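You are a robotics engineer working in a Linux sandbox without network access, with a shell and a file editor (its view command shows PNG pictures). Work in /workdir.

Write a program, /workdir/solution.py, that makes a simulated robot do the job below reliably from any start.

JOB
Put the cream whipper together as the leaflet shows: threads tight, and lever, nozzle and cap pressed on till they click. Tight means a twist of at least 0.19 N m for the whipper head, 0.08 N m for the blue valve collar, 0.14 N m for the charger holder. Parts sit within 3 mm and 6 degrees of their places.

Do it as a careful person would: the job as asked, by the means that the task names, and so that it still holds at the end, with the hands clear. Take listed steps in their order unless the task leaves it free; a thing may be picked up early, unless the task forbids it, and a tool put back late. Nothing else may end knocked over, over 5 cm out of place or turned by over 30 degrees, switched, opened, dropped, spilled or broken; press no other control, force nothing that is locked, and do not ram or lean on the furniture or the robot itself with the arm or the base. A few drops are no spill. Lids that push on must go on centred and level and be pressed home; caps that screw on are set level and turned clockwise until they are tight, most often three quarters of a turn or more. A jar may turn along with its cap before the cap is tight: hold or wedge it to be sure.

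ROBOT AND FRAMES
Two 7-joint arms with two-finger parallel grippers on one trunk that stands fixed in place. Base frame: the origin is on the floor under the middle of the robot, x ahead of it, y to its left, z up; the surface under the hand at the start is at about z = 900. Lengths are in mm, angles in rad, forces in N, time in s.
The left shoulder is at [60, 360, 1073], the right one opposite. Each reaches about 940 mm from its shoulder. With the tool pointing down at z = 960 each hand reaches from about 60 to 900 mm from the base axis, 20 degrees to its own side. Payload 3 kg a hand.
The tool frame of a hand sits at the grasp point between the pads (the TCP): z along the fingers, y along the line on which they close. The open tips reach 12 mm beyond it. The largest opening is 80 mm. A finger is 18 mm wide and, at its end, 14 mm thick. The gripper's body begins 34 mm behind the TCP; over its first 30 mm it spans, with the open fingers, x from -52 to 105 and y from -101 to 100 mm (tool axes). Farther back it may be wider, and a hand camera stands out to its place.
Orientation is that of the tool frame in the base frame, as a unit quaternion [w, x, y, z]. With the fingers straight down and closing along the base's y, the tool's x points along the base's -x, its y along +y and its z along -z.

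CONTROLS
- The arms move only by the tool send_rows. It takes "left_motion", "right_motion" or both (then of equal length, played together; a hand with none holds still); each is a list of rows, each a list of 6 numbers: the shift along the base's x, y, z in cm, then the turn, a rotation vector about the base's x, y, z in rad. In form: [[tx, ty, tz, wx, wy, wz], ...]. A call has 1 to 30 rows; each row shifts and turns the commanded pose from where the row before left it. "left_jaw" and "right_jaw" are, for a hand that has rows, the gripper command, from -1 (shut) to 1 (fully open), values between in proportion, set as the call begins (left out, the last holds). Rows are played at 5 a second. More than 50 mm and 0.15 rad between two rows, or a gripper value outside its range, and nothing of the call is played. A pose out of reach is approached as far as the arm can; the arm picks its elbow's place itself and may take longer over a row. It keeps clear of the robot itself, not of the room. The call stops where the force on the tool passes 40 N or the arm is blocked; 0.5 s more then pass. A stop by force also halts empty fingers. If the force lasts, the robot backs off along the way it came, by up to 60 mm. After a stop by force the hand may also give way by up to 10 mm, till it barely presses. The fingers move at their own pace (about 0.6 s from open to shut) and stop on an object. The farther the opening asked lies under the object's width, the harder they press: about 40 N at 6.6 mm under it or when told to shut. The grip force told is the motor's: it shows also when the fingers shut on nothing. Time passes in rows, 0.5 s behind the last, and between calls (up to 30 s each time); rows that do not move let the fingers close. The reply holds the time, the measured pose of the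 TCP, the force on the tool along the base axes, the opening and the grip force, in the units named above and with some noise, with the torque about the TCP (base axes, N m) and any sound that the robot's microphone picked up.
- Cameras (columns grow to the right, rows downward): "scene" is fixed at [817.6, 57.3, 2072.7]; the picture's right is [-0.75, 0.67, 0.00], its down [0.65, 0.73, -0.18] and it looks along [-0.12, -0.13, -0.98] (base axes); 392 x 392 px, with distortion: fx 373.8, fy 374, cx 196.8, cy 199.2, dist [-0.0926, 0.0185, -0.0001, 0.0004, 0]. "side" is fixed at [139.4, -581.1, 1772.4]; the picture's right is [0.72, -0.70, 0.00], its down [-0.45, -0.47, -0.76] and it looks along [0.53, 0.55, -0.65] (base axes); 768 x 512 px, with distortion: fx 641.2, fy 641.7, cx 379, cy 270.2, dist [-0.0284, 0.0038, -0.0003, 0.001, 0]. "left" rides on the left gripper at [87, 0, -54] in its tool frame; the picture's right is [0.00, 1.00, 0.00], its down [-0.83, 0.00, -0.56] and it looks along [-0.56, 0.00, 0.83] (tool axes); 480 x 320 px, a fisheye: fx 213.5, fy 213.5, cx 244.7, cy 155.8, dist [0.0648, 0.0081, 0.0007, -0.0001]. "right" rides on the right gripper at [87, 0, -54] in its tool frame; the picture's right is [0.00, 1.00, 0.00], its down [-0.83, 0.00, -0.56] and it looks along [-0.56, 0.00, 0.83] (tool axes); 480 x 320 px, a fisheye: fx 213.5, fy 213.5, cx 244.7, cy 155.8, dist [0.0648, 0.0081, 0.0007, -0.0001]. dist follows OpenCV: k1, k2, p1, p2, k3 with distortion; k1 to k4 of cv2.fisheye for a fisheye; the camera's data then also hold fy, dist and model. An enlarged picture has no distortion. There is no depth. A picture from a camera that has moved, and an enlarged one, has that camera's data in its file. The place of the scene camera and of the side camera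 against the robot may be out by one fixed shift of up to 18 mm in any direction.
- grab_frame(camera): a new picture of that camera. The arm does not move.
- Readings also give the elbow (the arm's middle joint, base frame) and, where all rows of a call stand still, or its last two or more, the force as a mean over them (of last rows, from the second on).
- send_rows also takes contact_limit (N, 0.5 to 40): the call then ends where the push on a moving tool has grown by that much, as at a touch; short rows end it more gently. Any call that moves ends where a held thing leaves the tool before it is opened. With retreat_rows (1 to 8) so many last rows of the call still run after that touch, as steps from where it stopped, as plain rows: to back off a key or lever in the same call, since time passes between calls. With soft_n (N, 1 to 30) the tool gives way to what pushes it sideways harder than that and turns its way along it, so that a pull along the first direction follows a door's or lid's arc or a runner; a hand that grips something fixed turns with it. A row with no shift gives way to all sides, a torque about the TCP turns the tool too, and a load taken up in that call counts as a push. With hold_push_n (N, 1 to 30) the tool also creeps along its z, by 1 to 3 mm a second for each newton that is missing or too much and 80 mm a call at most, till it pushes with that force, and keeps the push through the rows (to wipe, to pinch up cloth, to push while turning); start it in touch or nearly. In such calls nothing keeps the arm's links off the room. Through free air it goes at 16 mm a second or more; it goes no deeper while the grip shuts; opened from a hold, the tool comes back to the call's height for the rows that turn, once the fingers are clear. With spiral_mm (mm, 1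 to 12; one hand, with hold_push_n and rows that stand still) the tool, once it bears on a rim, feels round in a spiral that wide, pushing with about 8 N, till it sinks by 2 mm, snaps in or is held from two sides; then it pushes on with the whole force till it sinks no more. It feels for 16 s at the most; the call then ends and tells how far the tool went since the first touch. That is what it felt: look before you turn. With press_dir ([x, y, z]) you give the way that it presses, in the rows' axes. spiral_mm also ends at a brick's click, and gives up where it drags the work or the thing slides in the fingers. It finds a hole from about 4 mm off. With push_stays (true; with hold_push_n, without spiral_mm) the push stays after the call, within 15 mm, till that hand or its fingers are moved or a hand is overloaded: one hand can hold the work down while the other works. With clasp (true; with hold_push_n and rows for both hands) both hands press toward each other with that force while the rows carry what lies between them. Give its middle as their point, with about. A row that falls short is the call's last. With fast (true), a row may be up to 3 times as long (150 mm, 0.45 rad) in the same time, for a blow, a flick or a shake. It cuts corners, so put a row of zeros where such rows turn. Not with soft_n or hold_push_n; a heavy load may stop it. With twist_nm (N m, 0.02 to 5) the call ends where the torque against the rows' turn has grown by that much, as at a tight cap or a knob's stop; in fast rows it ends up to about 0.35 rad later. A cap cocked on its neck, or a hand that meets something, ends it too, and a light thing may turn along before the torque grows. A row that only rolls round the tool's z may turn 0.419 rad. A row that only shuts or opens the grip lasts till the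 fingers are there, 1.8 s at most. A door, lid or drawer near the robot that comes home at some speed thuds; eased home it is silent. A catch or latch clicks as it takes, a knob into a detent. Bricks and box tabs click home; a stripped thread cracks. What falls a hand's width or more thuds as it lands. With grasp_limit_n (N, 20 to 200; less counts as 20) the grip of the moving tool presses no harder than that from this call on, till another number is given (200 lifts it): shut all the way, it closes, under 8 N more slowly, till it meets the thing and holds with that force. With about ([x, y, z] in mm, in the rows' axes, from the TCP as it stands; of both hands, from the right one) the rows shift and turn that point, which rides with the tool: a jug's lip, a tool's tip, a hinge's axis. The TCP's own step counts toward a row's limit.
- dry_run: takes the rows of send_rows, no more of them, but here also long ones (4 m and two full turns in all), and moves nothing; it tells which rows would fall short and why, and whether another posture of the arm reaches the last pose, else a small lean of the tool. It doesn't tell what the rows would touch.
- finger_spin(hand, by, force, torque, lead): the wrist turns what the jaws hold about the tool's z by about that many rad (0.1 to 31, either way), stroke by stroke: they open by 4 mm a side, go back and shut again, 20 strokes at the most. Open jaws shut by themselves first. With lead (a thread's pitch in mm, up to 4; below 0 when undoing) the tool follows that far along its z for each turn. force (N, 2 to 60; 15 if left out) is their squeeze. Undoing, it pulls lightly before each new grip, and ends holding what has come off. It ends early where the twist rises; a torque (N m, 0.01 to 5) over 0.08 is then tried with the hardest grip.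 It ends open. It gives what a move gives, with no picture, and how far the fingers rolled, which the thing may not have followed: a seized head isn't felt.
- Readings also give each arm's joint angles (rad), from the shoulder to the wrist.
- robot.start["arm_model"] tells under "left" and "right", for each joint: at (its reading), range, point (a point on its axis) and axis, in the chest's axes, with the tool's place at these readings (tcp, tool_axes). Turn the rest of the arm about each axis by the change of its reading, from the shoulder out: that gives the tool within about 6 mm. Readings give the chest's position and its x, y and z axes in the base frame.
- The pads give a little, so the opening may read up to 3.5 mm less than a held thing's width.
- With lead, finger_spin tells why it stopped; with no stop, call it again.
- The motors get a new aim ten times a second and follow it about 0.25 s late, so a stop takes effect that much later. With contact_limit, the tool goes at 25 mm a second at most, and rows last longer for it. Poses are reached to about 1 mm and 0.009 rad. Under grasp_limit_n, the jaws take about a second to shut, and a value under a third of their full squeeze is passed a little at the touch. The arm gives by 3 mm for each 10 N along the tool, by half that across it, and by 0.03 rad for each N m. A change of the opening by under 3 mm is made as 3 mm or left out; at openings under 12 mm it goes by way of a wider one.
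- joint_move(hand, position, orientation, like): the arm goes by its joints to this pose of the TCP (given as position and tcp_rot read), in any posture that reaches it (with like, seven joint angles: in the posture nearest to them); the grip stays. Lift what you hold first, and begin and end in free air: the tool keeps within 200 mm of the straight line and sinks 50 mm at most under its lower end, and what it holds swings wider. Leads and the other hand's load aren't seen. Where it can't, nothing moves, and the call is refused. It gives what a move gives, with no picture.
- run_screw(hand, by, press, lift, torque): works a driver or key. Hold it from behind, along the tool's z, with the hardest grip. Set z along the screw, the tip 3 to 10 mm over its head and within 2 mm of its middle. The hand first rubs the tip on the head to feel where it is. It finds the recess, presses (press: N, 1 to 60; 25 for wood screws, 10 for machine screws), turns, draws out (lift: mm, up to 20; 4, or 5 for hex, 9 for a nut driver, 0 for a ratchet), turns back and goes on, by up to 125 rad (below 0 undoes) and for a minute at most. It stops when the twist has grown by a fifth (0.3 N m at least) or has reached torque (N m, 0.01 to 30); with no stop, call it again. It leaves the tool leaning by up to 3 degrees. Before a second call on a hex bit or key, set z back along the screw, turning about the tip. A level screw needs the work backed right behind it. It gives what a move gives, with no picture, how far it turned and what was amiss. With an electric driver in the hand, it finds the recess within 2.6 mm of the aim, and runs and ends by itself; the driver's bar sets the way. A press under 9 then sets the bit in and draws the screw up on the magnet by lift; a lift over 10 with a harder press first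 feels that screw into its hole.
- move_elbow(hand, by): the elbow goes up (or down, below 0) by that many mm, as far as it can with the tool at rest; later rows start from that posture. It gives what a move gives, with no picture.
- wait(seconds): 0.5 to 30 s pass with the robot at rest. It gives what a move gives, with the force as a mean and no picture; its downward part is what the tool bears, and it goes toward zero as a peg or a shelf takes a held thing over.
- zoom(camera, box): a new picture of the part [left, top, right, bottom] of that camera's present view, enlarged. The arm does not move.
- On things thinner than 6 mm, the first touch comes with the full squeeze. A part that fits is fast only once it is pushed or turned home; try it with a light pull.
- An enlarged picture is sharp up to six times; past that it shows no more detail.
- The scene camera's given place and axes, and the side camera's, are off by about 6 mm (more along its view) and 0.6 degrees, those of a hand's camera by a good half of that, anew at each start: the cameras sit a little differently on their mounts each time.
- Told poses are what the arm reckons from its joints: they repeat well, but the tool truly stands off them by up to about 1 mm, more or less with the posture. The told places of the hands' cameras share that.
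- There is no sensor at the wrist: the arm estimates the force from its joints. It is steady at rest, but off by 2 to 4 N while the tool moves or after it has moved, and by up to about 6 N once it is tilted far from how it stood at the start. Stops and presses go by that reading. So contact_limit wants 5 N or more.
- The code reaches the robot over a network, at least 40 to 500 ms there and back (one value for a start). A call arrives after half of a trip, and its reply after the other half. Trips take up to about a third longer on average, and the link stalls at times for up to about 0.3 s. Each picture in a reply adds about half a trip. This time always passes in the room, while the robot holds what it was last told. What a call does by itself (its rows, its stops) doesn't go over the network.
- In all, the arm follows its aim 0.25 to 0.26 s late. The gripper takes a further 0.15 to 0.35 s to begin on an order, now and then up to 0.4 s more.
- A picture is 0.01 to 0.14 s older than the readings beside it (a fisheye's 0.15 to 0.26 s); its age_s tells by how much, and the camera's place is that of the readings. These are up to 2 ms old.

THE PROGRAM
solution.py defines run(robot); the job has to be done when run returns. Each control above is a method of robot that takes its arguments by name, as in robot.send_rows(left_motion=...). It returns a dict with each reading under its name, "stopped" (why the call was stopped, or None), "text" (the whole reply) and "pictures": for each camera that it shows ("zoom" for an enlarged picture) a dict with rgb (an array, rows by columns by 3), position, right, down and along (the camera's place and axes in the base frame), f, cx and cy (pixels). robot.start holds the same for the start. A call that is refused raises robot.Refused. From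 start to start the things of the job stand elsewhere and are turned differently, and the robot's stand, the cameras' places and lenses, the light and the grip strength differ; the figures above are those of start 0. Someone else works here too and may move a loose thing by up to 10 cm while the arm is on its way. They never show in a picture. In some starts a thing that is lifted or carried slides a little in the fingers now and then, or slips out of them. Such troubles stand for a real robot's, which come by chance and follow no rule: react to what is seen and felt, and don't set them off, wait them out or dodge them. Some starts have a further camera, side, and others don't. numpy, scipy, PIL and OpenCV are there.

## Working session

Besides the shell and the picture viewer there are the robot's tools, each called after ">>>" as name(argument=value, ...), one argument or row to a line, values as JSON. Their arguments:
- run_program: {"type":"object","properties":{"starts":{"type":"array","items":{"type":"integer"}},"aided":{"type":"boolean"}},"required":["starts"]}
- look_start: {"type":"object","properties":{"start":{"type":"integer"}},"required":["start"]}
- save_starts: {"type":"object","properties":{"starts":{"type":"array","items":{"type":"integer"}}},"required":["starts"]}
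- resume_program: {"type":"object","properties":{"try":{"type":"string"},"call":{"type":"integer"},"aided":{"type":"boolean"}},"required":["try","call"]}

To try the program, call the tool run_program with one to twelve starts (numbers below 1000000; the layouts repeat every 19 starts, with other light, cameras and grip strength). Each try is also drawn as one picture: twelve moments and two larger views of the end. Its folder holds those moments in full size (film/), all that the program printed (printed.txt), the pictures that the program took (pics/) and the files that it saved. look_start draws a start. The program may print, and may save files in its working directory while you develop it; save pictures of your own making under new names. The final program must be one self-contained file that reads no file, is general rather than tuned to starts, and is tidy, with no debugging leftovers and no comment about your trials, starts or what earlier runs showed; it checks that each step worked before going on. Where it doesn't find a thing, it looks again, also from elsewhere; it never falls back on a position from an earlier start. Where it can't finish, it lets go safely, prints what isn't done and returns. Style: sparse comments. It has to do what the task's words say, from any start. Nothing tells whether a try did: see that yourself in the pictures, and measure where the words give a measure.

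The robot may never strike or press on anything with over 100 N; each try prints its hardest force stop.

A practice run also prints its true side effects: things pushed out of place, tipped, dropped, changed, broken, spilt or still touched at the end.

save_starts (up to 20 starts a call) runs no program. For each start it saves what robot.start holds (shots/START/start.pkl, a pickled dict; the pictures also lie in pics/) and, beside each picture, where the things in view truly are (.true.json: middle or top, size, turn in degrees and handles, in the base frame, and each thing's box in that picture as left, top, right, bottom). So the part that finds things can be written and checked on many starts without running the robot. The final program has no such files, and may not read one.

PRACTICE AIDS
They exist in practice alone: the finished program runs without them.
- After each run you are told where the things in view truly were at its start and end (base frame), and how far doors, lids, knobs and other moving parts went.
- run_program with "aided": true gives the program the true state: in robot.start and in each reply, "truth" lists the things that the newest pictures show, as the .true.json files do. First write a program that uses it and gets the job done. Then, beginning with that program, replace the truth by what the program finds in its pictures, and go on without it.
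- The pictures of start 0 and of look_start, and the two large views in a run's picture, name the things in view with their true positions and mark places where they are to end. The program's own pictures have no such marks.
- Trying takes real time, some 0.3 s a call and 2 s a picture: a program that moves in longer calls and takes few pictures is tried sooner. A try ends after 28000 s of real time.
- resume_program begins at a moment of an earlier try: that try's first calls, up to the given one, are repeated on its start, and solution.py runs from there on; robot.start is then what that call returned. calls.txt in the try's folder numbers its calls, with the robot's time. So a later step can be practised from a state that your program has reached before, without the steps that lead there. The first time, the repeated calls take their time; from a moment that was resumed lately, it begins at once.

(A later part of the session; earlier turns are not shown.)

```bash
cd /workdir && cat src/a_geom.py src/c_arm.py
```

```text
"""Puts the cream whipper together: one hand holds the bottle while the other fits the parts."""
from collections import namedtuple
from contextlib import suppress
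from dataclasses import dataclass
from itertools import product

import cv2
import numpy as np
from scipy.spatial import ConvexHull
from scipy.spatial.transform import Rotation

COUNTER = 900.0
BOARD = COUNTER + 64.0
UP = np.array([0.0, 0.0, 1.0])


# Poses are 4 x 4 matrices in mm; angles are in degrees unless they go to the robot.

def frame(position=(0, 0, 0), axes=np.eye(3)):
    pose = np.eye(4)
    pose[:3, :3], pose[:3, 3] = axes, position
    return pose


def shift(x=0.0, y=0.0, z=0.0):
    return frame((x, y, z))


def twist(step):
    return frame(step[:3], cv2.Rodrigues(np.array(step[3:], float))[0])


def turn(x=0.0, y=0.0, z=0.0):
    return twist(np.radians([0, 0, 0, x, y, z]))


def inverse(pose):
    return frame(-pose[:3, 3] @ pose[:3, :3], pose[:3, :3].T)


def apply(pose, points):
    return np.asarray(points) @ pose[:3, :3].T + pose[:3, 3]


def moved_to(pose, position):
    return frame(position, pose[:3, :3])


def step_between(start, end):
    spin = Rotation.from_matrix(end[:3, :3] @ start[:3, :3].T).as_rotvec()
    return np.r_[end[:3, 3] - start[:3, 3], spin]


def stepped(pose, step):
    return frame(pose[:3, 3] + step[:3], twist(step)[:3, :3] @ pose[:3, :3])


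def norm(vector):
    return np.linalg.norm(vector, axis=-1)


def unit(vector):
    return vector / np.maximum(norm(vector), 1e-9)[..., None]


def bearing(vector):
    return np.degrees(np.arctan2(vector[1], vector[0]))


def wrap(angle):
    return (angle + 180) % 360 - 180


def tilt(pose):
    return np.degrees(np.arccos(np.clip(pose[2, 2], -1, 1)))


def upright(pose):
    return shift(*pose[:3, 3]) @ turn(z=bearing(pose[:3, 0]))


DOWN = turn(y=180)
LEVEL = frame(axes=[[0, 0, 1], [0, -1, 0], [1, 0, 0]])


class Piece:
    """A convex piece of a thing; rims are further edges on its top, as (radius, centre)."""

    def __init__(self, colour, corners, rims=()):
        self.colour, self.corners, self.rims = colour, np.array(corners, float), rims
        self.planes = np.unique(ConvexHull(self.corners).equations.round(4), axis=0)


def circle(radius, centre, count=40):
    angles = np.linspace(0, 2 * np.pi, count, endpoint=False)
    return np.c_[np.cos(angles), np.sin(angles), 0 * angles] * radius + centre


def lathe(colour, *profile, at=(0, 0), rims=()):
    corners = np.vstack([circle(r, (*at, z)) for r, z in profile])
    return Piece(colour, corners, [(r, (*at, profile[-1][1])) for r in rims])


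def block(xs, ys, zs):
    return np.array([(x, y, z) for x in xs for y in ys for z in zs], float)


BOTTLE_WIDTH = 60
VALVE_BOSS, CHARGER_BOSS, PIN = (0, 15.7), (0, -15.2), (-19.7, 0)
SHAPES = {
    'bottle': [lathe('steel', (30.3, 0), (30.3, 107.5), (28.3, 115.5), (23.2, 122.4)),
               lathe('steel', (22.1, 122.4), (22.1, 137.7), rims=(22, 18.2))],
    'gasket': [lathe('red', (16.3, 0), (16.3, 8)), lathe('red', (21.5, 8), (21.5, 11))],
    'head': [lathe('black', (29.2, 0), (29.2, 23.5), (25.6, 26.8)),
             lathe('steel', (9.05, 26.8), (9.05, 37), at=VALVE_BOSS, rims=(6.6,)),
             lathe('steel', (9.6, 26.8), (9.6, 37), at=CHARGER_BOSS, rims=(7.25,)),
             lathe('steel', (3, 26.8), (3, 35), (2.2, 36.8), at=PIN)],
    'valve': [lathe('brass', (4.25, 0), (5.15, 11.5)), lathe('brass', (6, 11.5), (6, 23.5), (5, 25.6))],
    'collar': [lathe('blue', (12.5, 0), (12.5, 25.5), (10.1, 27.5)),
               lathe('blue', (5.6, 27.5), (5.6, 36.4), (4.5, 38.2))],
    'lever': [lathe('blue', (6.55, 0), (6.55, 12.3), (5.6, 16)),
              Piece('blue', np.vstack([block([x], [-y, y], [0.6, 8.2]) for x, y in
                                       ((-4, 5.05), (-39.9, 7.1), (-42.3, 5.8), (-43.7, 3.4))]))],
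    'charger': [lathe('steel', (4.3, 0), (4.3, 11.1)),
                lathe('steel', (4.3, 11.1), (7.45, 15.4), (9, 21.3), (9, 58), (7.4, 62.9), (3.1, 65.6))],
    'holder': [lathe('black', (13, 0), (13.45, 65), (12.2, 70.2), (7.6, 72.3))],
    'nozzle': [lathe('white', (9.6, 0), (9.6, 12), (9, 24), (5.5, 44.1))],
    'cap': [lathe('red', (9.55, 0), (9.55, 12.6), (6, 16))],
}
CUPS = {'valve': [lathe('wood', (10, 0), (10, 8.5))], 'charger': [lathe('wood', (12, 0), (12, 11.5))]}

# seat: the part's final place from the bottle's foot; rest: how far above it the part rests unfastened;
# entered: how far above it the part is past the rim; pinch: where it is gripped; width: its width there.
Part = namedtuple('Part', 'seat rest entered pinch width')
PARTS = {
    'gasket': Part((0, 0, 130), 0, 7.5, (0, 0, 9), 43),
    'head': Part((0, 0, 123), 8, 11.3, (0, 0, 15), 58.4),
    'valve': Part((*VALVE_BOSS, 148), 0, 7, (0, 0, 21), 12),
    'collar': Part((*VALVE_BOSS, 149.5), 4.5, 7.5, (0, 0, 20), 25),
    'lever': Part((*PIN, 149.5), 0.5, 5, (-6, 0, 8), 13),
    'charger': Part((*CHARGER_BOSS, 148), 0, 6, (0, 0, 46), 18),
    'holder': Part((*CHARGER_BOSS, 149.5), 4.5, 7.5, (0, 0, 52), 26.6),
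    'nozzle': Part((*VALVE_BOSS, 177.5), 4, 7.5, (0, 0, 19), 19),
    'cap': Part((*VALVE_BOSS, 213), 2, 5, (0, 0, 8), 19),
}
Thread = namedtuple('Thread', 'turns pitch tight')
THREADS = {'head': Thread(2.5, 3, 0.19), 'collar': Thread(3, 1.5, 0.08), 'holder': Thread(3, 1.5, 0.14)}
PUSH_FITS = ('lever', 'nozzle', 'cap')
KEYED = ('head', 'lever')
FLAT = ('gasket', 'head', 'lever')
ON_SIDE, ASLANT, ON_TOP = turn(x=90), turn(x=30), turn(x=180)
FALLEN = {'head': [ON_SIDE], 'valve': [ON_SIDE, ASLANT], 'collar': [ON_SIDE], 'charger': [ON_SIDE, ASLANT],
          'lever': [ON_SIDE, turn(x=-90), ON_TOP @ turn(y=11.6)], 'holder': [ON_SIDE],
          'nozzle': [turn(x=92)], 'cap': [ON_SIDE, ON_TOP]}
LEVER_BY_ENDS = PARTS['lever']._replace(pinch=(-18.6, 0, 5), width=50)


def placed(pieces, pose):
    return [Piece(piece.colour, apply(pose, piece.corners), [(r, apply(pose, at)) for r, at in piece.rims])
            for piece in pieces]


def cloud(pieces, pose=np.eye(4)):
    """Points all over the surface of the pieces."""
    lines = [np.linspace(piece.corners, np.roll(piece.corners, 40, 0), 3, endpoint=False) for piece in pieces]
    return apply(pose, np.hstack(lines).reshape(-1, 3))


def bounds(pieces, pose=np.eye(4)):
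    points = cloud(pieces, pose)
    return points.min(0), points.max(0)


# Moving.

REACH = 705
SIDE_POSTURE = [0.7, 0.1, 0.1, 2.35, -2.2, 1.1, -0.55]
STILL = np.zeros(6)
WRIST = (0, 0, -207)
FOREARM_BOX = np.array([((-200, -92, -52), (52, 92, 52))])


class Setback(Exception):
    """Something went wrong that another attempt may put right."""


class Hindrance(Setback):
    """A lack of room or reach, which the other hand may not have."""


def hand_boxes(opening):
    """Boxes, as (low, high) in the tool frame, round the body, camera, wrist and fingers."""
    boxes = [((-52, -101, -140), (40, 101, -34)), ((40, -30, -100), (105, 30, -34)),
             ((-60, -60, -260), (60, 60, -140))]
    for half_width, thickness, back, front in ((9, 14, -10, 12), (11, 28, -34, -10)):
        for near in (opening / 2, -opening / 2 - thickness):
            boxes.append(((-half_width, near, back), (half_width, near + thickness, front)))
    return np.array(boxes, float)


def box_points(boxes, spacing=20):
    return np.vstack([block(*(np.linspace(a, b, int((b - a) / spacing) + 2) for a, b in zip(*box)))
                      for box in boxes])


def clearance(pose, boxes, points):
    local = apply(inverse(pose), points)[:, None]
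    return np.maximum(boxes[:, 0] - local, local - boxes[:, 1]).max(2).min(initial=100)


def hand_yaw(pose):
    return wrap(bearing(pose[:3, 1]) - 90)


def lean(pose):
    return 180 - tilt(pose)


def pointing_down(position, yaw=0.0):
    return shift(*position) @ turn(z=yaw) @ DOWN


def at_height(pose, height):
    return moved_to(pose, (*pose[:2, 3], height))


def interpolate(poses, pace):
    for start, end in zip(poses, poses[1:]):
        step = step_between(start, end)
        count = int(max(norm(step[:3]) / pace, norm(step[3:]) / 0.12)) + 1
        yield from (stepped(start, step * (index + 1) / count) for index in range(count))


class Arm:
    """One arm; load names the thing in its fingers, with its width and its pose (held) in the tool frame."""

    def __init__(self, robot, name, reply):
        self.robot, self.name, self.reply = robot, name, reply
        self.side = 1 if name == 'left' else -1
        self.shoulder = np.array([60.0, 360.0 * self.side, 1073.0])
        self.park = pointing_down((430, 400 * self.side, 1260))
        self.camera = Camera(robot.start['pictures'][name])
        self.load, self.width, self.held, self.clicked = None, 0, np.eye(4), False

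    def reading(self, key):
        return self.reply[f'{self.name}_{key}']

    @property
    def pose(self):
        w, x, y, z = self.reading('tcp_rot')
        return frame(self.reading('position'), Rotation.from_quat([x, y, z, w]).as_matrix())

    @property
    def foot(self):
        return (self.pose @ self.held)[:3, 3]

    def holds(self):
        if self.load == 'gasket':
            # The soft ring's push on the fingers flickers, so a low reading is taken again.
            if self.reading('finger_force') <= 0.8:
                self.reply.update(self.robot.wait(seconds=0.5))
            return self.reading('finger_force') > 0.8
        return self.reading('finger_force') > 3 and abs(self.reading('opening') + 1 - self.width) < 4

    def hinge(self, pose):
        """Where the forearm ends with the tool at this pose."""
        return apply(pose, WRIST + 88 * unit(apply(inverse(pose), self.shoulder) * (1, 1, 0)))

    def stretch(self, pose):
        return norm(self.hinge(pose) - self.shoulder)

    def clearance(self, pose, opening, points):
        """How far the points are from the hand and the forearm, which bulges toward the other arm."""
        along = unit(self.hinge(pose) - self.shoulder - 150 * UP)
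        across = unit(np.cross(along, pose[:3, 2]))
        forearm = frame(self.hinge(pose) - 38 * self.side * across, np.c_[along, across, np.cross(along, across)])
        return min(clearance(pose, hand_boxes(opening), points), clearance(forearm, FOREARM_BOX, points))

    def within_reach(self, pose, reach=REACH):
        while self.stretch(pose) > reach:
            pose = shift(*2 * unit(self.shoulder[:2] - pose[:2, 3])) @ pose
        return pose

    def easy_yaw(self, position):
        """The yaw at which the last joint is in the middle of its range."""
        return bearing(position - self.shoulder) - 45 * self.side

    def roll_of(self, pose):
        return wrap(hand_yaw(pose) - self.easy_yaw(pose[:3, 3]))

    def reaches(self, *poses):
        return all(self.stretch(pose) <= REACH and abs(self.roll_of(pose)) < 152 - lean(pose) / 2
                   for pose in poses)

    def play(self, steps, jaw=None, **options):
        """Sends steps (mm and rad) as rows; returns why they were stopped, if they were."""
        options[f'{self.name}_motion'] = (np.array(steps) / np.repeat([10, 1], 3)).tolist()
        if jaw is not None:
            options[f'{self.name}_jaw'] = min(jaw / 40 - 1, 1)
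        self.reply.update(self.robot.send_rows(**options))
        self.clicked |= any(line.startswith('heard') and ('snap' in line or 'click' in line)
                            for line in self.reply['text'].splitlines())
        if self.load and not self.holds():
            lost, self.load = self.load, None
            raise Setback(f'the {lost} is not in the fingers')
        return self.reply['stopped']

    def go(self, *poses, pace=45, **options):
        """Moves through the poses, by pace mm a row; returns whether a touch ended the move."""
        reach = np.clip(max(self.stretch(self.pose), self.stretch(poses[-1])) + 1, REACH, REACH + 8)
        path = [self.within_reach(pose, reach) for pose in interpolate([self.pose, *poses], pace)]
        path = list(interpolate([self.pose, *path], 47))
        for _ in range(len(path) // 29 + 4):
            batch = path[:29]
            steps = [step_between(*pair) for pair in zip([self.pose, *batch], batch)]
            stopped = self.play([*steps, STILL], **options)
            if stopped and 'left the tool' in stopped:
                self.play([STILL, STILL])
                path = path[np.argmin([norm(step_between(self.pose, pose)) for pose in batch]):]
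            elif stopped and 'contact_limit' in options:
                return True
            elif stopped or norm(self.pose[:3, 3] - batch[-1][:3, 3]) > 15:
                raise Hindrance(f'the {self.name} arm fell short ({stopped or "out of reach"})')
            else:
                path = path[29:]
            if not path:
                return False
        raise Setback(f'the {self.name} arm keeps being stopped')

    def over(self, pose, ceiling):
        """The pose, at the height at which the hand and its load are just above the ceiling."""
        points = box_points(hand_boxes(80), 300)
        if self.load:
            points = np.r_[points, cloud(SHAPES[self.load], self.held)]
        return shift(z=ceiling - apply(pose, points)[:, 2].min()) @ pose

    def raised(self, pose, ceiling):
        return at_height(pose, max(pose[2, 3], self.over(pose, ceiling)[2, 3]))

    def travel(self, target, ceiling, **options):
        """Goes to the target above the ceiling, rolling the way that the wrist allows."""
        start, end = self.raised(self.pose, ceiling), self.raised(target, ceiling)
        way = [start, end, self.within_reach(target)]
        if abs(self.roll_of(start) - self.roll_of(end)) > 120:
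            half = (start[:3, 3] + end[:3, 3]) / 2
            yaw = self.easy_yaw(half) + (self.roll_of(start) + self.roll_of(end)) / 2
            way.insert(1, pointing_down(half, yaw))
        self.go(*way, pace=30 if self.load else 42, **options)

    def grip(self, opening, **options):
        self.play([STILL], jaw=opening, **options)

    def take(self, name, width):
        """Grips the thing; the soft gasket is only squeezed a little."""
        self.load, self.width = name, width
        self.grip(27 if name == 'gasket' else 0, grasp_limit_n=200)

    def release(self, opening):
        self.load = None
        self.grip(opening)

    def roll(self, angle, jaw, pitch=0.0, **options):
        """Sets the jaws, then turns about the vertical, following a thread of the given pitch."""
        count = int(abs(angle) / 23) + 1
        step = np.array([0, 0, pitch * angle / 360, 0, 0, np.radians(angle)]) / count
        self.play([STILL] + [step] * count, jaw=jaw, **options)

    def press(self, force, travel):
        """Pushes down by stages until a click, the force or the travel is reached, then eases off."""
        start, idle, pushed = self.pose[2, 3], self.reading('force')[2], 0
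        while (not self.clicked and pushed < 24 and start - self.pose[2, 3] < travel
               and self.reading('force')[2] - idle < force):
            if self.play([(0, 0, -1, 0, 0, 0)] * 2):
                return
            pushed += 2
        self.play([(0, 0, pushed - (start - self.pose[2, 3]), 0, 0, 0)])

    def change_posture(self, pose, like):
        x, y, z, w = Rotation.from_matrix(pose[:3, :3]).as_quat().tolist()
        self.reply.update(self.robot.joint_move(hand=self.name, position=pose[:3, 3].tolist(),
                                                orientation=[w, x, y, z], like=list(like)))

    def view(self, box):
        picture = self.robot.zoom(camera=self.name, box=[float(edge) for edge in box])['pictures']['zoom']
        view = View(picture, self.camera, self.reading('position'))
        view.screens = [Body(finger_pieces(self.reading('opening')), view.tool)]
        return view

    def look(self, points, margin=12):
        """An enlarged picture of the points, with a margin (mm) round them."""
        local = apply(inverse(self.pose @ MOUNT), points)
        pixels = self.camera.pixels(local)
        half = np.ptp(pixels, axis=0).max() / 2 + margin * self.camera.lens['f'] / norm(local).mean()
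        half = np.clip(half, 39, 130)
        size = np.array(self.camera.lens['rgb'].shape[1::-1])
        centre = np.clip((pixels.min(0) + pixels.max(0)) / 2, half, size - half)
        return self.view([*centre - half, *centre + half])
```

```bash
cd /workdir && cat src/b_vision.py
```

```text
# Seeing: the outlines of the known shapes are fitted to the edges in the hand cameras' pictures.

MOUNT = frame((87, 0, -54), np.transpose([[0, 1, 0], [-0.8276, 0, -0.5613], [-0.5613, 0, 0.8276]]))
MOUNT_SLACK = np.array([3, 3, 6, 0.007, 0.007, 0.007])
CONTRAST = {'red': (0, 1, 0.3), 'blue': (0, -0.9, 0.9), 'brass': (0, 0.3, -1), 'black': (-1, 0, 0)}
WOOD = (4.8, 0.2, -0.33)
AREAS = {'gasket': 1050, 'collar': 650, 'lever': 550, 'holder': 1300, 'head': 1900, 'cap': 300,
         'bottle': 6300, 'valve': 160, 'nozzle': 450, 'charger': 330}
FAINT, FAIR, GOOD, SURE = 0.25, 0.35, 0.45, 0.55
Match = namedtuple('Match', 'points normals edges scale quality')


def tones(rgb):
    """Brightness, red over green and blue over green, all as logarithms."""
    logs = np.log(cv2.GaussianBlur(rgb.astype(np.float32), (0, 0), 0.8) + 8)
    return np.dstack([logs.mean(2), logs[..., 0] - logs[..., 1], logs[..., 2] - logs[..., 1]])


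def sample(image, pixels):
    pixels = np.ascontiguousarray(pixels, np.float32)
    return cv2.remap(image, pixels, None, cv2.INTER_LINEAR, borderMode=cv2.BORDER_REPLICATE)


def camera_axes(picture):
    return np.c_[picture['right'], picture['down'], picture['along']]


class Camera:
    """A hand camera; the error of its mount is learnt from several views of one thing."""

    def __init__(self, picture):
        self.lens = picture
        self.error = np.zeros(6)
        self.weight = np.diag(MOUNT_SLACK ** -2)
        self.calibrated = False

    def pixels(self, points):
        angle = np.arctan2(norm(points[..., :2]), points[..., 2])
        radius = angle * np.polyval([*self.lens['dist'][::-1], 1], angle ** 2) * self.lens['f']
        return unit(points[..., :2]) * radius[..., None] + (self.lens['cx'], self.lens['cy'])


@dataclass
class Body:
    """A shape at a pose; slack is how far it may be off along and about the given axes."""
    pieces: list
    pose: np.ndarray
    slack: tuple = (3, 3, 0, 0, 0, 0)
    axes: np.ndarray = None
    quality: float = 0.0

    def __post_init__(self):
        if self.axes is None:
            self.axes = shift(*self.pose[:3, 3])
        self.sigma = np.maximum(self.slack, 0.01) * np.repeat([1, np.pi / 180], 3)
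        self.guess, self.offset = self.pose, np.zeros(6)

    def displace(self, offset):
        self.offset = offset
        self.pose = self.axes @ twist(offset) @ inverse(self.axes) @ self.guess


def blocked(eye, points, piece, pose):
    """Which of the points have the piece between them and the eye."""
    back = inverse(pose)
    eye = apply(back, eye)
    rate = (apply(back, points) - eye) @ piece.planes[:, :3].T + 1e-12
    crossing = -(piece.planes[:, :3] @ eye + piece.planes[:, 3]) / rate
    return np.where(rate < 0, crossing, 0).max(1) < np.where(rate > 0, crossing, 1).min(1).clip(max=1)


def spread_along(loop, pixels, spacing):
    """Evenly spaced points on a closed line, with its outward normals in the picture."""
    sides = np.roll(pixels, -1, 0) - pixels
    ends = np.r_[0, np.cumsum(norm(sides))]
    marks = np.arange(0, ends[-1] - 1e-3, max(spacing, ends[-1] / 400))
    side = np.searchsorted(ends, marks, 'right') - 1
    share = (marks - ends[side]) / norm(sides)[side]
    normals = unit(sides[side][:, ::-1] * (1, -1))
    normals *= np.sign(np.sum(normals * (pixels[side] - pixels.mean(0))))
    return loop[side] + (np.roll(loop, -1, 0) - loop)[side] * share[:, None], normals


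class View:
    """An enlarged picture; screens are bodies that may hide what is looked for."""

    def __init__(self, picture, camera, tcp):
        self.camera, self.f = camera, picture['f']
        self.centre = np.array([picture['cx'], picture['cy']])
        self.tones = tones(picture['rgb'])
        self.size = np.array(self.tones.shape[1::-1])
        self.tool = frame(tcp, camera_axes(picture) @ MOUNT[:3, :3].T)
        self.screens = []

    @property
    def pose(self):
        return self.tool @ MOUNT @ twist(self.camera.error)

    def pixels(self, points):
        local = apply(inverse(self.pose), points)
        return local[..., :2] / np.maximum(local[..., 2:], 5) * self.f + self.centre

    def point(self, pixel, height):
        ray = (pixel - self.centre) / self.f @ self.pose[:3, :2].T + self.pose[:3, 2]
        return self.pose[:3, 3] + ray * (height - self.pose[2, 3]) / np.minimum(ray[..., 2:], -1e-3)

    def scale(self, point):
        return self.f / max(apply(inverse(self.pose), point)[2], 30)

    def covered_by(self, bodies):
        """A mask of the pixels on or next to the bodies and screens."""
        mask = np.zeros(self.tones.shape[:2], np.uint8)
        for body in (*bodies, *self.screens):
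            for piece in body.pieces:
                pixels = self.pixels(apply(body.pose, piece.corners)).clip(-5000, 5000)
                cv2.fillConvexPoly(mask, cv2.convexHull(pixels.astype(np.int32)), 1)
        return cv2.dilate(mask, np.ones((9, 9))) > 0

    def outline(self, body, others=()):
        """The body's visible outline: points, normals in the picture and expected contrasts."""
        eye, found = self.pose[:3, 3], []
        for piece in body.pieces:
            corners = apply(body.pose, piece.corners)
            hull = cv2.convexHull(self.pixels(corners).astype(np.float32), returnPoints=False)
            loops = [corners[hull.ravel()]]
            if apply(inverse(body.pose), eye)[2] > piece.corners[:, 2].max() + 20:
                loops += [apply(body.pose, circle(*rim)) for rim in piece.rims]
            for loop in loops:
                spacing = np.clip(self.scale(loop.mean(0)), 2, 5)
                points, normals = spread_along(loop, self.pixels(loop), spacing)
                pixels = self.pixels(points)
                keep = ((pixels > 6) & (pixels < self.size - 7)).all(1)
                beside = points + 0.4 * normals @ self.pose[:3, :2].T
                for owner in (body, *others, *self.screens):
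                    for screen in owner.pieces:
                        if screen is not piece:
                            alike = screen.colour == piece.colour and piece.colour in CONTRAST
                            ends = beside + unit(beside - eye) * (200 if alike else -1)
                            keep &= ~blocked(eye, ends, screen, owner.pose)
                contrast = np.tile(CONTRAST.get(piece.colour, (0, 0, 0)), (len(points), 1))
                found.append(np.c_[points, normals, contrast][keep])
        return np.split(np.vstack(found), [3, 5], axis=1)


def edge_strength(image, pixels, normals, contrast, reach):
    change = sample(image, pixels - reach * normals) - sample(image, pixels + reach * normals)
    plain = np.sqrt(change ** 2 @ np.float32([1, 4, 4]))
    return np.maximum(np.einsum('ijk,jk->ij', change, contrast), plain * np.where(contrast.any(1), 0.3, 1))


def quarters(normals):
    return np.round(bearing(normals.T) / 90).astype(int) % 4


def fair_shares(normals):
    """Weights that give the top, bottom and sides of an outline a like say."""
    quarter = quarters(normals)
    shares = 1 / (np.bincount(quarter)[quarter] + 0.04 * len(normals))
    return shares / shares.sum()


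def align(view, body, others=()):
    """Searches the body's slack for the pose at which its outline stands out best."""
    points, normals, contrast = view.outline(body, others)
    if len(points) < 12:
        return
    chosen = np.searchsorted(np.cumsum(fair_shares(normals)), np.linspace(0, 0.999, 100))
    points, normals, contrast = points[chosen], normals[chosen], contrast[chosen]
    scale = view.scale(points.mean(0))
    local = apply(inverse(body.axes), points)
    dice = np.random.default_rng(0)
    best = np.zeros((1, 6))
    for count, width, reach in ((1200, 1.3, 1.6), (700, 0.3, 0.9), (400, 0.08, 0.5)):
        trials = np.vstack([best, best[np.arange(count) % len(best)] + dice.normal(0, width, (count, 6))])
        offsets = trials * body.sigma
        moved = local @ Rotation.from_rotvec(-offsets[:, 3:]).as_matrix() + offsets[:, None, :3]
        image = cv2.GaussianBlur(view.tones, (0, 0), 0.5 * reach * scale)
        pixels = view.pixels(apply(body.axes, moved))
        strength = edge_strength(image, pixels, normals, contrast, max(1, reach * scale))
        score = np.tanh(strength / 0.6).mean(1) - 0.002 * (trials ** 2) @ (np.array(body.slack) > 0)
        best = trials[np.argsort(-score)[:12]]
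    body.displace(best[0] * body.sigma)


def match_edges(view, body, others, reach):
    """Pairs outline points, in the body's frame, with the strongest edge within reach (mm)."""
    points, normals, contrast = view.outline(body, others)
    if len(points) < 12:
        return Match(points[:0], normals[:0], normals[:0], 1.0, 0.0)
    scale = max(view.scale(points.mean(0)), 4)
    steps = np.linspace(-reach, reach, 33)
    pixels = view.pixels(points) + scale * steps[:, None, None] * normals
    strength = edge_strength(view.tones, pixels, normals, contrast, 1.2)
    peak = strength.argmax(0)
    good = (abs(steps[peak]) < reach) & (strength.max(0) > 0.07)
    edges = pixels[peak, np.arange(len(peak))]
    return Match(apply(inverse(body.pose), points[good]), normals[good], edges[good], scale,
                 fair_shares(normals) @ (good & (abs(steps[peak]) < 0.3)))


def fit(views, body, others=()):
    """Refines the body's pose by least squares; several views refine the camera's mount too."""
    camera, calibrate = views[0].camera, len(views) > 1
    before = camera.error
    prior = np.zeros((12, 12))
    prior[:6, :6] = np.diag(body.sigma ** -2)
    prior[6:, 6:] = camera.weight * (1 if calibrate else 1e9)
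    if calibrate:
        starts = [fit_loosely(view, body, 1 if camera.calibrated else 5, others) for view in views]
    else:
        align(views[0], body, others)
        starts = [body]
    matches = [match_edges(view, start, others, 0.9) for view, start in zip(views, starts)]
    for tolerances, reach in (((20, 1, 0.3), 0.8), ((0.2, 0.2), 0.5), ((0.15, 0.15), 1.0)):
        for tolerance in tolerances:
            system, pull = prior.copy(), prior @ np.r_[body.offset, camera.error - before]
            for view, match in zip(views, matches):
                slopes, misses = linearise(view, body, match)
                weights = 3 / (1 + (misses / tolerance) ** 2)
                system += slopes.T @ (slopes * weights[:, None])
                pull += slopes.T @ (misses * weights)
            change = np.linalg.solve(system, pull)
            body.displace(body.offset - change[:6])
            camera.error = camera.error - change[6:]
        matches = [match_edges(view, body, others, reach) for view in views]
    body.quality = min(match.quality for match in matches)
    if calibrate and body.quality > GOOD:
        camera.weight = np.linalg.inv(np.linalg.inv(system)[6:, 6:] + np.diag(MOUNT_SLACK / 12) ** 2)
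        camera.calibrated = True
    else:
        camera.error = before
    return body


def fit_loosely(view, body, height_slack, others):
    """Fits in two rounds, with the height left free to take up the error of the camera's place."""
    slack = np.maximum(body.slack, (0, 0, height_slack, 0, 0, 0))
    first = fit([view], Body(body.pieces, body.pose, slack), others)
    if first.quality < 0.2:
        return first
    return best_of([first, fit([view], Body(body.pieces, first.pose, slack / 2), others)])


def linearise(view, body, match):
    """The edges' misses (mm) and their slopes against the body's offset and the camera's error."""
    world = apply(body.pose, match.points)
    local = apply(inverse(view.pose), world)
    misses = ((view.pixels(world) - match.edges) * match.normals).sum(1) / match.scale
    depth = -(match.normals * local[:, :2]).sum(1) / local[:, 2]
    slope = np.c_[match.normals, depth] * view.f / local[:, 2:] / match.scale
    push = slope @ view.pose[:3, :3].T @ body.axes[:3, :3]
    lever = apply(inverse(body.axes), world) - body.offset[:3]
    return np.c_[push, np.cross(lever, push), -slope, -np.cross(local, slope)], misses


def finger_pieces(opening):
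    """The two fingers in the tool frame, a little larger than they are."""
    pieces = []
    for side in (-1, 1):
        pad, knuckle = (side * (opening / 2 + np.array(ys)) for ys in ((-0.3, 15), (12, 30)))
        pieces.append(Piece('finger', block((-10, 10), pad, (-10, 13))))
        pieces.append(Piece('finger', np.r_[block((-11, 11), pad + (side * 8, 0), [0]),
                                            block((-12, 12), knuckle, [-34])]))
    return pieces


def best_of(bodies):
    return max(bodies, key=lambda body: body.quality)


def best_turn(views, name, pieces, pose, slack, others=()):
    """The body, turned about its axis as the named part may be, that suits the views best."""
    bodies = []
    for spin, angles in resting_poses(name, False):
        fits = [fit(views[:1], Body(pieces, pose @ spin, (*slack, angles[2])), others)]
        fits += [fit([view], Body(pieces, fits[0].pose, (*slack, angles[2] / 8)), others) for view in views[1:]]
        bodies.append(Body(pieces, best_of(fits).pose, fits[-1].slack,
                           quality=np.mean([body.quality for body in fits])))
    return best_of(bodies)


def resting_poses(name, overturned):
    """The ways in which a part may stand, or lie, as (orientation, slack of its three angles)."""
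    around = [turn(z=yaw) for yaw in range(0, 360, 45)]
    if not overturned:
        return [(pose, (0, 0, 15)) for pose in around] if name in KEYED else [(np.eye(4), (0, 0, 0))]
    return [(spin @ pose, (15, 15, 15) if tilt(pose) < 45 else (0.3, 0.3, 15))
            for pose, spin in product(FALLEN[name], around)]


def hollow_agrees(view, cap):
    """Whether the cap's nearer end is dark in its middle just if that is its open end."""
    facing = unit(apply(inverse(cap.pose), view.pose[:3, 3]))[2]
    rings = [circle(radius, (0, 0, 13.5 * (facing > 0))) for radius in (2, 8)]
    middle, rim = np.median(sample(view.tones, view.pixels(apply(cap.pose, rings)))[..., 0], axis=1)
    return abs(facing) < 0.5 or (rim - middle > 0.2) == (facing < 0)


def credit(view, name, body, others):
    """How far a fit can be believed: it has to be in full view and to rest as the part can."""
    propped = any(norm(other.pose[:3, 3] - body.pose[:3, 3]) < 12 for other in others)
    if 5 < tilt(body.pose) < 85 and not propped or name == 'cap' and not hollow_agrees(view, body):
        return 0.0
    return np.mean(np.bincount(quarters(view.outline(body, others)[1]), minlength=4) > 3)


def recognise(view, name, point, overturned, board, others):
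    """The best fit of a part that shows in front of this point of the surface on which it rests."""
    def settled(pose, angles):
        cup = [Body(CUPS[name], pose)] if name in CUPS and not overturned else []
        body = fit_loosely(view, Body(SHAPES[name], pose, (7, 7, 0, *angles)), 3, others + cup)
        lowest = min(cloud(body.pieces, body.pose), key=lambda corner: corner[2])
        landed = shift(*view.point(view.pixels(lowest), point[2]) - lowest) @ body.pose
        quality = body.quality * credit(view, name, body, others)
        return Body(body.pieces, landed, (5, 5, 0.3 * overturned, *angles), quality=quality)

    def guess(pose):
        low, high = bounds(SHAPES[name], pose)
        mirrors_wood = name in ('bottle', 'charger') and not overturned
        seen = low + (high - low) * (0.5, 0.5, 0.8 if mirrors_wood else 0.55)
        return moved_to(pose, view.point(view.pixels(point), point[2] + seen[2] - low[2]) - seen)

    best = best_of([settled(guess(pose), angles) for pose, angles in resting_poses(name, overturned)])
    if abs(tilt(best.pose) - 90) < 5 and best.quality > FAINT:
        middle = np.mean(bounds(best.pieces, best.pose), axis=0)
        end_for_end = shift(*middle) @ turn(z=180) @ shift(*-middle) @ best.pose
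        best = best_of([best, settled(end_for_end, (0.3, 0.3, 8))])
        if name == 'charger':
            best.quality = (best.quality + colour_fill(view, name, best, board)) / 2
    return best


def colour_mask(view, name, board):
    """The pixels that have the part's colour, judged against the board's wood."""
    on_board = board.mask(view)
    light, red, blue = np.moveaxis(cv2.GaussianBlur(view.tones, (0, 0), 0.8), 2, 0)
    wood = np.median(view.tones[on_board & (red - blue > 0.25)], axis=0) if on_board.any() else WOOD
    grey = (red - blue < wood[1] - wood[2] - 0.22) & (red - blue > -0.35)
    black = (light < wood[0] - 0.7) & (red - blue < wood[1] - wood[2] - 0.1) & (red - blue > -0.35)
    return {'red': red - wood[1] > 0.45,
            'blue': red - blue < -0.35,
            'brass': (blue < wood[2] - 0.3) & (red - wood[1] < 0.4),
            'black': black,
            'white': grey & ~black,
            'steel': grey & (on_board | ~black)}[SHAPES[name][0].colour]


def colour_fill(view, name, body, board):
    """How well the part's colour fills the body's outline and stays within it."""
    points, normals, _ = view.outline(body)
    pixels, reach = view.pixels(points), 3 * view.scale(body.pose[:3, 3]) * normals
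    inside, outside = sample(np.float32(colour_mask(view, name, board)), [pixels - reach, pixels + reach])
    return np.mean(inside - outside)


def patches(view, name, board, floor, known):
    """Pixels at the middles of patches that have the part's colour and about its size."""
    mask = colour_mask(view, name, board) & (board.mask(view) == (floor == BOARD)) & ~view.covered_by(known)
    count, _, stats, middles = cv2.connectedComponentsWithStats(mask.astype(np.uint8))
    found = []
    for index in range(1, count):
        area = stats[index, cv2.CC_STAT_AREA] / view.scale(view.point(middles[index], floor + 20)) ** 2
        found.append((abs(np.log(area / AREAS[name])), index))
    return [middles[index] for misfit, index in sorted(found)[:6] if misfit < 1.3]


class Board:
    """The wooden board, as the largest wood-coloured rectangle in the hand cameras' pictures."""

    def __init__(self, pictures):
        xs, ys = np.mgrid[200:1200:4, -900:900:4]
        ground = np.dstack([xs, ys, 0 * xs + BOARD])
        wood = np.zeros(xs.shape, bool)
        for picture in pictures:
            local = (ground - picture['position']) @ camera_axes(picture)
            pixels = Camera(picture).pixels(local)
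            light, red, blue = np.moveaxis(sample(tones(picture['rgb']), pixels), 2, 0)
            inside = ((pixels > 0) & (pixels < picture['rgb'].shape[1::-1])).all(2)
            wood |= inside & (light > 4.3) & (red - blue > 0.3) & (red < 0.45) & (blue < -0.17)
        wood = cv2.morphologyEx(wood.astype(np.uint8), cv2.MORPH_OPEN, np.ones((9, 9)))
        blobs = cv2.findContours(wood, cv2.RETR_EXTERNAL, cv2.CHAIN_APPROX_NONE)[0]
        rim = max(blobs, key=cv2.contourArea, default=np.zeros((1, 1, 2), int))[:, 0]
        centre, size, angle = cv2.minAreaRect(ground[rim[:, 1], rim[:, 0], :2].astype(np.float32))
        if abs(wrap(2 * angle)) > 90:
            size, angle = size[::-1], angle - 90
        self.pose = shift(*centre, BOARD) @ turn(z=wrap(2 * angle) / 2)
        self.half = np.array(size) / 2

    def margin(self, points):
        """How far inside the board's edge the points lie, seen from above."""
        return (self.half - abs(apply(inverse(self.pose), points)[..., :2])).min(-1)

    def mask(self, view):
        rows, columns = np.mgrid[:view.size[1], :view.size[0]]
        return self.margin(view.point(np.dstack([columns, rows]), BOARD)) > 5

    def floor(self, points):
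        return np.where(self.margin(points) > -10, BOARD, COUNTER)


def pose_in_hand(view, name, held, others=()):
    """Where a held part is in the tool frame: as it was, unless a slid pose fits clearly better."""
    def tried(change, slack):
        return fit([view], Body(SHAPES[name], view.tool @ change @ held, slack, view.tool), others)

    def distance(body):
        return norm(cloud(SHAPES[name], body.pose) - cloud(SHAPES[name], view.tool @ held)).max()

    fits = [tried(np.eye(4), (0.7, 0.5, 0.7, 0.2, 0.3, 0.5))]
    fits += [tried(turn(y=slant) @ shift(z=drop), (0.7, 0.5, 3, 0.2, 2.5, 1))
             for drop in (1, 7, 14, 21) for slant in (-15, -7, 0, 7, 15)]
    same = max([body.quality for body in fits if distance(body) < 2.5], default=0)
    best = best_of(fits)
    if best.quality > max(same + 0.14, 0.5):
        return inverse(view.tool) @ best.pose, best.quality
    return held, same
```

```bash
cd /workdir && cat mock.py | head -230
```

```text
"""dev: kinematic mock with flat rendering. python mock.py START [drop_prob seed]"""
import sys,os,pickle,json,numpy as np,cv2
start=int(sys.argv[1]); PD=float(sys.argv[2]) if len(sys.argv)>2 else 0; rng=np.random.default_rng(start)
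os.makedirs(f'/workdir/tmp/m{start}',exist_ok=True); os.chdir(f'/workdir/tmp/m{start}'); cv2.setNumThreads(1)
exec(compile(open(os.environ.get('SOL','/workdir/solution.py')).read(),os.environ.get('SOL','/workdir/solution.py'),'exec'))
COL=dict(steel=(120,120,125),red=(200,40,35),black=(25,25,28),brass=(190,150,40),blue=(60,130,200),white=(235,235,235),wood=(190,155,110),finger=(30,30,30))
class Mock:
    class Refused(Exception): pass
    def __init__(s):
        s.start=pickle.load(open(f'/workdir/shots/{start%19}/start.pkl','rb'))
        b={4:(710,-160),5:(710,-160),13:(710,-160),14:(710,-160),10:(710,-10),8:(660,-160),18:(660,-110),0:(660,40),2:(660,-10),12:(660,-10),16:(660,-10)}.get(start%19,(660,-60)); s.b=np.array(eval(os.environ.get('B','b')))
        rel=dict(bottle=(0,0),gasket=(-60,150),valve=(-60,270),head=(70,155),collar=(70,280),lever=(-40,-140),charger=(85,-150),holder=(85,-240),nozzle=(-45,-240),cap=(15,-320))
        s.P={n:shift(*(s.b+r),964) for n,r in rel.items()}; s.cups={n:s.P[n] for n in CUPS}; s.on=['bottle']; s.snapped=set(); s.turned={n:0 for n in THREADS}
        s.T={h:pointing_down(s.start[h+'_position']) for h in('left','right')}; s.o=dict(left=80,right=80); s.g=dict(left=None,right=None); s.pen=dict(left=0,right=0); s.tz=dict(left=0,right=0)
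        s.e={h:rng.normal(0,1,6)*[2,2,4,.005,.005,.005] for h in s.T}; s.t=0; s.cam=Camera(s.start['pictures']['left']); s.start['truth']=s.truth(); s.warned=set(); s.dropped=set(); s.roll={}
        s.A={h:Arm(s,h,{}) for h in s.T}
    def truth(s): return [dict(name=n,centre=apply(p,np.mean(bounds(SHAPES[n]),0)),yaw=bearing(p[:3,0])-90,tilt=tilt(p),foot_top_z=[b[2] for b in bounds(SHAPES[n],p)]) for n,p in s.P.items()]
    def reply(s,stop=None,text=''):
        r=dict(stopped=stop,text='clock'+text,clock=s.t,truth=s.truth())
        for h,T in s.T.items():
            x,y,z,w=Rotation.from_matrix(T[:3,:3]).as_quat()
            r.update({h+'_position':list(T[:3,3]),h+'_tcp_rot':[w,x,y,z],h+'_force':[0,0,s.pen[h]*3.3],h+'_ft_torque':[0,0,s.tz[h]],h+'_opening':round(s.o[h],1),h+'_finger_force':30 if s.g[h] or s.o[h]==0 else 0})
        return r
    def warn(s,*a):
        if a[:3] not in s.warned: s.warned.add(a[:3]); print('WARN',*a,[f.name for f in traceback.extract_stack() if f.name in vars(Job)][-2:])
    def seat(s,n): return (s.P['head']@shift(z=-123) if 'head' in s.on else s.P['bottle'])@shift(*PARTS[n].seat)
    def land(s,n):
        c=s.P[n][:2,3]
        for i in range(99):
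            R=turn(z=rng.uniform(0,360))@(turn(x=rng.choice(dict(lever=[90,270],gasket=[0],head=[90]).get(n,[90]))) if rng.random()<.8 else np.eye(4)); xy=c+rng.normal(0,30+i,2)
            on=(abs(xy-s.b-[25,0])<[155,390]).all(); lo,hi=bounds(SHAPES[n],R); s.P[n]=shift(*(xy-(lo+hi)[:2]/2),(964 if on else 900)-lo[2])@R; pts=cloud(SHAPES[n],s.P[n])
            if all(norm(pts[:,:2]-p[:2,3]).min()>32 for m,p in s.P.items() if m!=n) and all(clearance(T,hand_boxes(60),pts)>0 for T in s.T.values()) and (on or pts[:,0].max()<s.b[0]-130): break
        print('landed',n,s.P[n][:3,3],'tilt',tilt(s.P[n]),'dir %.0f'%bearing(s.P[n][:3,2]),'bottle',s.P['bottle'][:2,3])
    def jaw(s,h,w):
        T=s.T[h]; n=s.g[h]
        if n and w>(PARTS[n].width if n in PARTS else 60):
            s.g[h]=None; s.tz[h]=0; s.pen[h]=0
            if n not in s.on and n in FLAT and s.P[n][2,3]<1050:
                c=apply(s.P[n],np.mean(bounds(SHAPES[n]),0)); t=tilt(s.P[n]); goal=(0 if t<88 else 180) if n=='gasket' else 0 if t<45 else 90 if t<(135 if n=='lever' else 105) else 180
                R=twist(np.r_[0,0,0,unit(np.cross(UP,s.P[n][:3,2]))*np.radians(goal-t)])@moved_to(s.P[n],(0,0,0)); lo,hi=bounds(SHAPES[n],R); print('released',n,'tilt %.0f'%t,'fall %.0f'%(bounds(SHAPES[n],s.P[n])[0][2]-964),c,'yaw %.0f lean %.0f'%(hand_yaw(T),lean(T))); s.P[n]=shift(*(c-(lo+hi)/2)[:2],964-lo[2])@R
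            elif n not in s.on and 20<tilt(s.P[n])<130:
                c=apply(s.P[n],np.mean(bounds(SHAPES[n]),0)); R=turn(z=bearing(s.P[n][:3,2]))@turn(y=180 if n=='cap' and tilt(s.P[n])<70 else 90); lo,hi=bounds(SHAPES[n],R); s.P[n]=shift(*(c-(lo+hi)/2)[:2],964-lo[2])@R
            if n not in s.on and norm(s.P[n][:2,3]-s.seat(n)[:2,3])<3 and s.P[n][2,3]>1000: s.P[n]=moved_to(upright(s.P[n]),s.seat(n)[:3,3]+UP*(0 if n in s.snapped else PARTS[n].rest)); s.on.append(n)
        if not s.g[h]:
            old=s.o[h]; s.o[h]=w
            for n,p in [(n,s.P[n]) for n in list(SHAPES)[::-1]]:
                l=apply(inverse(T),np.vstack([np.linspace(q.corners,np.roll(q.corners,40 if len(q.corners)>40 else 4,0),20).reshape(-1,3) for q in placed(SHAPES[n],p)])); l=l[(abs(l[:,0])<9)&(l[:,2]<11)&(l[:,2]>-10)&(abs(l[:,1])<old/2)]
                if len(l) and np.ptp(l[:,1])>w:
                    s.g[h]=n; s.o[h]=27 if n=='gasket' else np.ptp(l[:,1])-1; d=shift(*-T[:3,1]*(l[:,1].max()+l[:,1].min())/2)
                    for m in (s.on if n=='bottle' else [] if n in s.on else [n]): s.P[m]=d@s.P[m]
                    break
    def send_rows(s,contact_limit=None,spiral_mm=None,**k):
        h='left' if 'left_motion' in k else 'right'; rows=np.array(k[h+'_motion'])*[10,10,10,1,1,1]; assert 1<=len(rows)<=30; s.t+=.8+.2*len(rows); text=''
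        for r in rows: assert norm(r[:3])<=50 and norm(r[3:])<=(.419 if norm(r[:3])<1 and norm(r[3:5])==0 and lean(s.T[h])<1 else .15),r
        if h+'_jaw' in k: s.jaw(h,k[h+'_jaw']*40+40)
        n=s.g[h]
        if spiral_mm: rows=[np.r_[s.seat(n)[:2,3]-s.P[n][:2,3],0,0,0,0],np.array([0,0,-20,0,0,0])]; contact_limit=9; print('spiral',n,rows[0][:2])
        for r0 in rows:
          m=int(norm(r0[:3])/(.3 if contact_limit else 15))+1
          for r in [r0/m]*m:
            T=stepped(s.T[h],r); D=T@inverse(s.T[h]); hit=False
            if s.pen[h]>0 and norm(r[:2])==0: hit=True
            elif n and n!='bottle' and norm(r[3:])<.01 and r[2]<0:
                p=D@s.P[n]; d=norm(p[:2,3]-s.seat(n)[:2,3])
                hit=d<20 and p[2,3]>1000 and p[2,3]<s.seat(n)[2,3]+(5 if n=='gasket' else PARTS[n].rest if d<1.2 else PARTS[n].entered+3) or bounds(SHAPES[n],p)[0][2]<963.5<bounds(SHAPES[n],s.P[n])[0][2]
            elif not n and r[2]<0 and s.o[h]<23 and len(s.on)>1:
                m_=s.on[-1]; hit=norm(T[:2,3]-s.P[m_][:2,3])<9 and T[2,3]-12<bounds(SHAPES[m_],s.P[m_])[1][2]
            if hit:
                if contact_limit: return s.reply('the force on the tool changed by as much as was asked')
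                s.pen[h]=max(0,s.pen[h]-r[2]); m_=n or s.on[-1]
                if s.pen[h]>5 and m_ in PUSH_FITS and m_ not in s.snapped: s.snapped.add(m_); text='\nheard: snap'; s.P[m_]=at_height(s.P[m_],s.seat(m_)[2,3])
                continue
            s.T[h]=T; s.pen[h]=0
            if n=='bottle' or n=='head' and n in s.on and 'bottle' not in s.g.values():
                for m_ in s.on: s.P[m_]=D@s.P[m_]
            elif n in s.on and n in THREADS:
                a=min(-np.degrees(r[5]),THREADS[n].turns*360-s.turned[n]); s.turned[n]+=a; s.P[n]=s.P[n]@turn(z=-a)@shift(z=-a/360/THREADS[n].turns*PARTS[n].rest); s.tz[h]=.25*(s.turned[n]>=THREADS[n].turns*360)
            elif n:
                s.P[n]=D@s.P[n]
                if rng.random()<(PD if 'ONLY' not in os.environ else 8*(n in os.environ['ONLY'] and n not in s.dropped))*norm(r[:3])/500: s.dropped.add(n); s.g[h]=None; s.o[h]=27*(n=='gasket'); s.land(n); return s.reply('the held thing left the tool')
            A=s.A[h]
            if A.stretch(T)>716: s.warn('reach',h,cur(),T[:3,3])
            if lean(T)<70 and abs(A.roll_of(T))>162: s.warn('roll',h,cur(),A.roll_of(T))
            if not contact_limit:
                B=hand_boxes(s.o[h]); o='left' if h=='right' else 'right'; oth=apply(s.T[o],box_points(hand_boxes(s.o[o])))
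                if clearance(T,B,oth)<0: s.warn('hands',h,cur(),T[:3,3],clearance(T,B,oth),hand_yaw(T))
                for m_,p in s.P.items():
                    if m_!=n and norm(p[:3,3]-T[:3,3])<260 and clearance(T,B,cloud(SHAPES[m_],p)[::2])<-.5: s.warn('hit',m_,cur(),T[:3,3])
        return s.reply(None,text)
    def joint_move(s,hand,position,orientation,like): s.t+=4; s.T[hand]=frame(position,Rotation.from_quat([*orientation[1:],orientation[0]]).as_matrix()); return s.reply()
    def wait(s,seconds): s.t+=seconds; return s.reply()
    def zoom(s,camera,box):
        s.t+=.5; told=s.T[camera]@MOUNT; C=told@twist(s.e[camera]); L=s.cam.lens; assert box[0]>=-1e-6 and box[1]>=-1e-6 and box[2]<=480.01 and box[3]<=320.01
        def ray(u):
            d=(np.array(u)-(L['cx'],L['cy']))/L['f']; th=norm(d)
            for i in range(9): th=norm(d)/(1+.0648*th**2+.0081*th**4)
            return unit(d)*np.tan(min(th,1.3))
        c=np.reshape(box,(2,2)).mean(0); R=np.array([ray(u) for u in((box[0],c[1]),(box[2],c[1]),(c[0],box[1]),(c[0],box[3]))]); f=480/np.ptp(R,axis=0).max(); cc=240-f*(R.min(0)+R.max(0))/2
        im=np.full((480,480,3),40,np.uint8)
        items=[q for n,p in s.P.items() for q in placed(SHAPES[n],p)]+[q for h in s.T for q in placed(finger_pieces(s.o[h]+1),s.T[h]@shift(z=-1))]
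        items.sort(key=lambda q:q.corners[:,2].max()+(30 if q.colour=='black' and np.ptp(q.corners[:,2])>60 else 0)-(15 if q.colour=='steel' and 1100<q.corners[:,2].max()<1103 else 0))
        tiles=[Piece('wood',block((x,x+31),(y,y+39),(963,964))) for x in s.b[0]-130+31*np.arange(10) for y in s.b[1]-390+39*np.arange(20)] if not hasattr(s,'tiles') else s.tiles; s.tiles=tiles
        for q in tiles+items:
            l=apply(inverse(C),q.corners)
            if l[:,2].min()<8: continue
            u=l[:,:2]/l[:,2:]*f+cc; cv2.fillConvexPoly(im,cv2.convexHull((u*16).astype(np.int32)),COL[q.colour],cv2.LINE_8,4)
            for r,at in q.rims: l=apply(inverse(C),circle(r,at)); cv2.fillConvexPoly(im,((l[:,:2]/l[:,2:]*f+cc)*16).astype(np.int32),(200,200,200) if r>20 else (70,70,70),cv2.LINE_8,4)
        if apply(inverse(s.P['cap']),C[:3,3])[2]<0:
            l=apply(inverse(C)@s.P['cap'],circle(6.5,(0,0,0)))
            if l[:,2].min()>8: cv2.fillConvexPoly(im,((l[:,:2]/l[:,2:]*f+cc)*16).astype(np.int32),(110,20,18),cv2.LINE_8,4)
        return dict(pictures=dict(zoom=dict(rgb=im,f=f,cx=cc[0],cy=cc[1],position=told[:3,3],right=told[:3,0],down=told[:3,1],along=told[:3,2])),truth=s.truth())
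M=Mock()
if 'B' in os.environ:
    def binit(b,p): b.pose=shift(*M.b+[25,0],BOARD); b.half=np.array([158,393])
    Board.__init__=binit
run(M)
```

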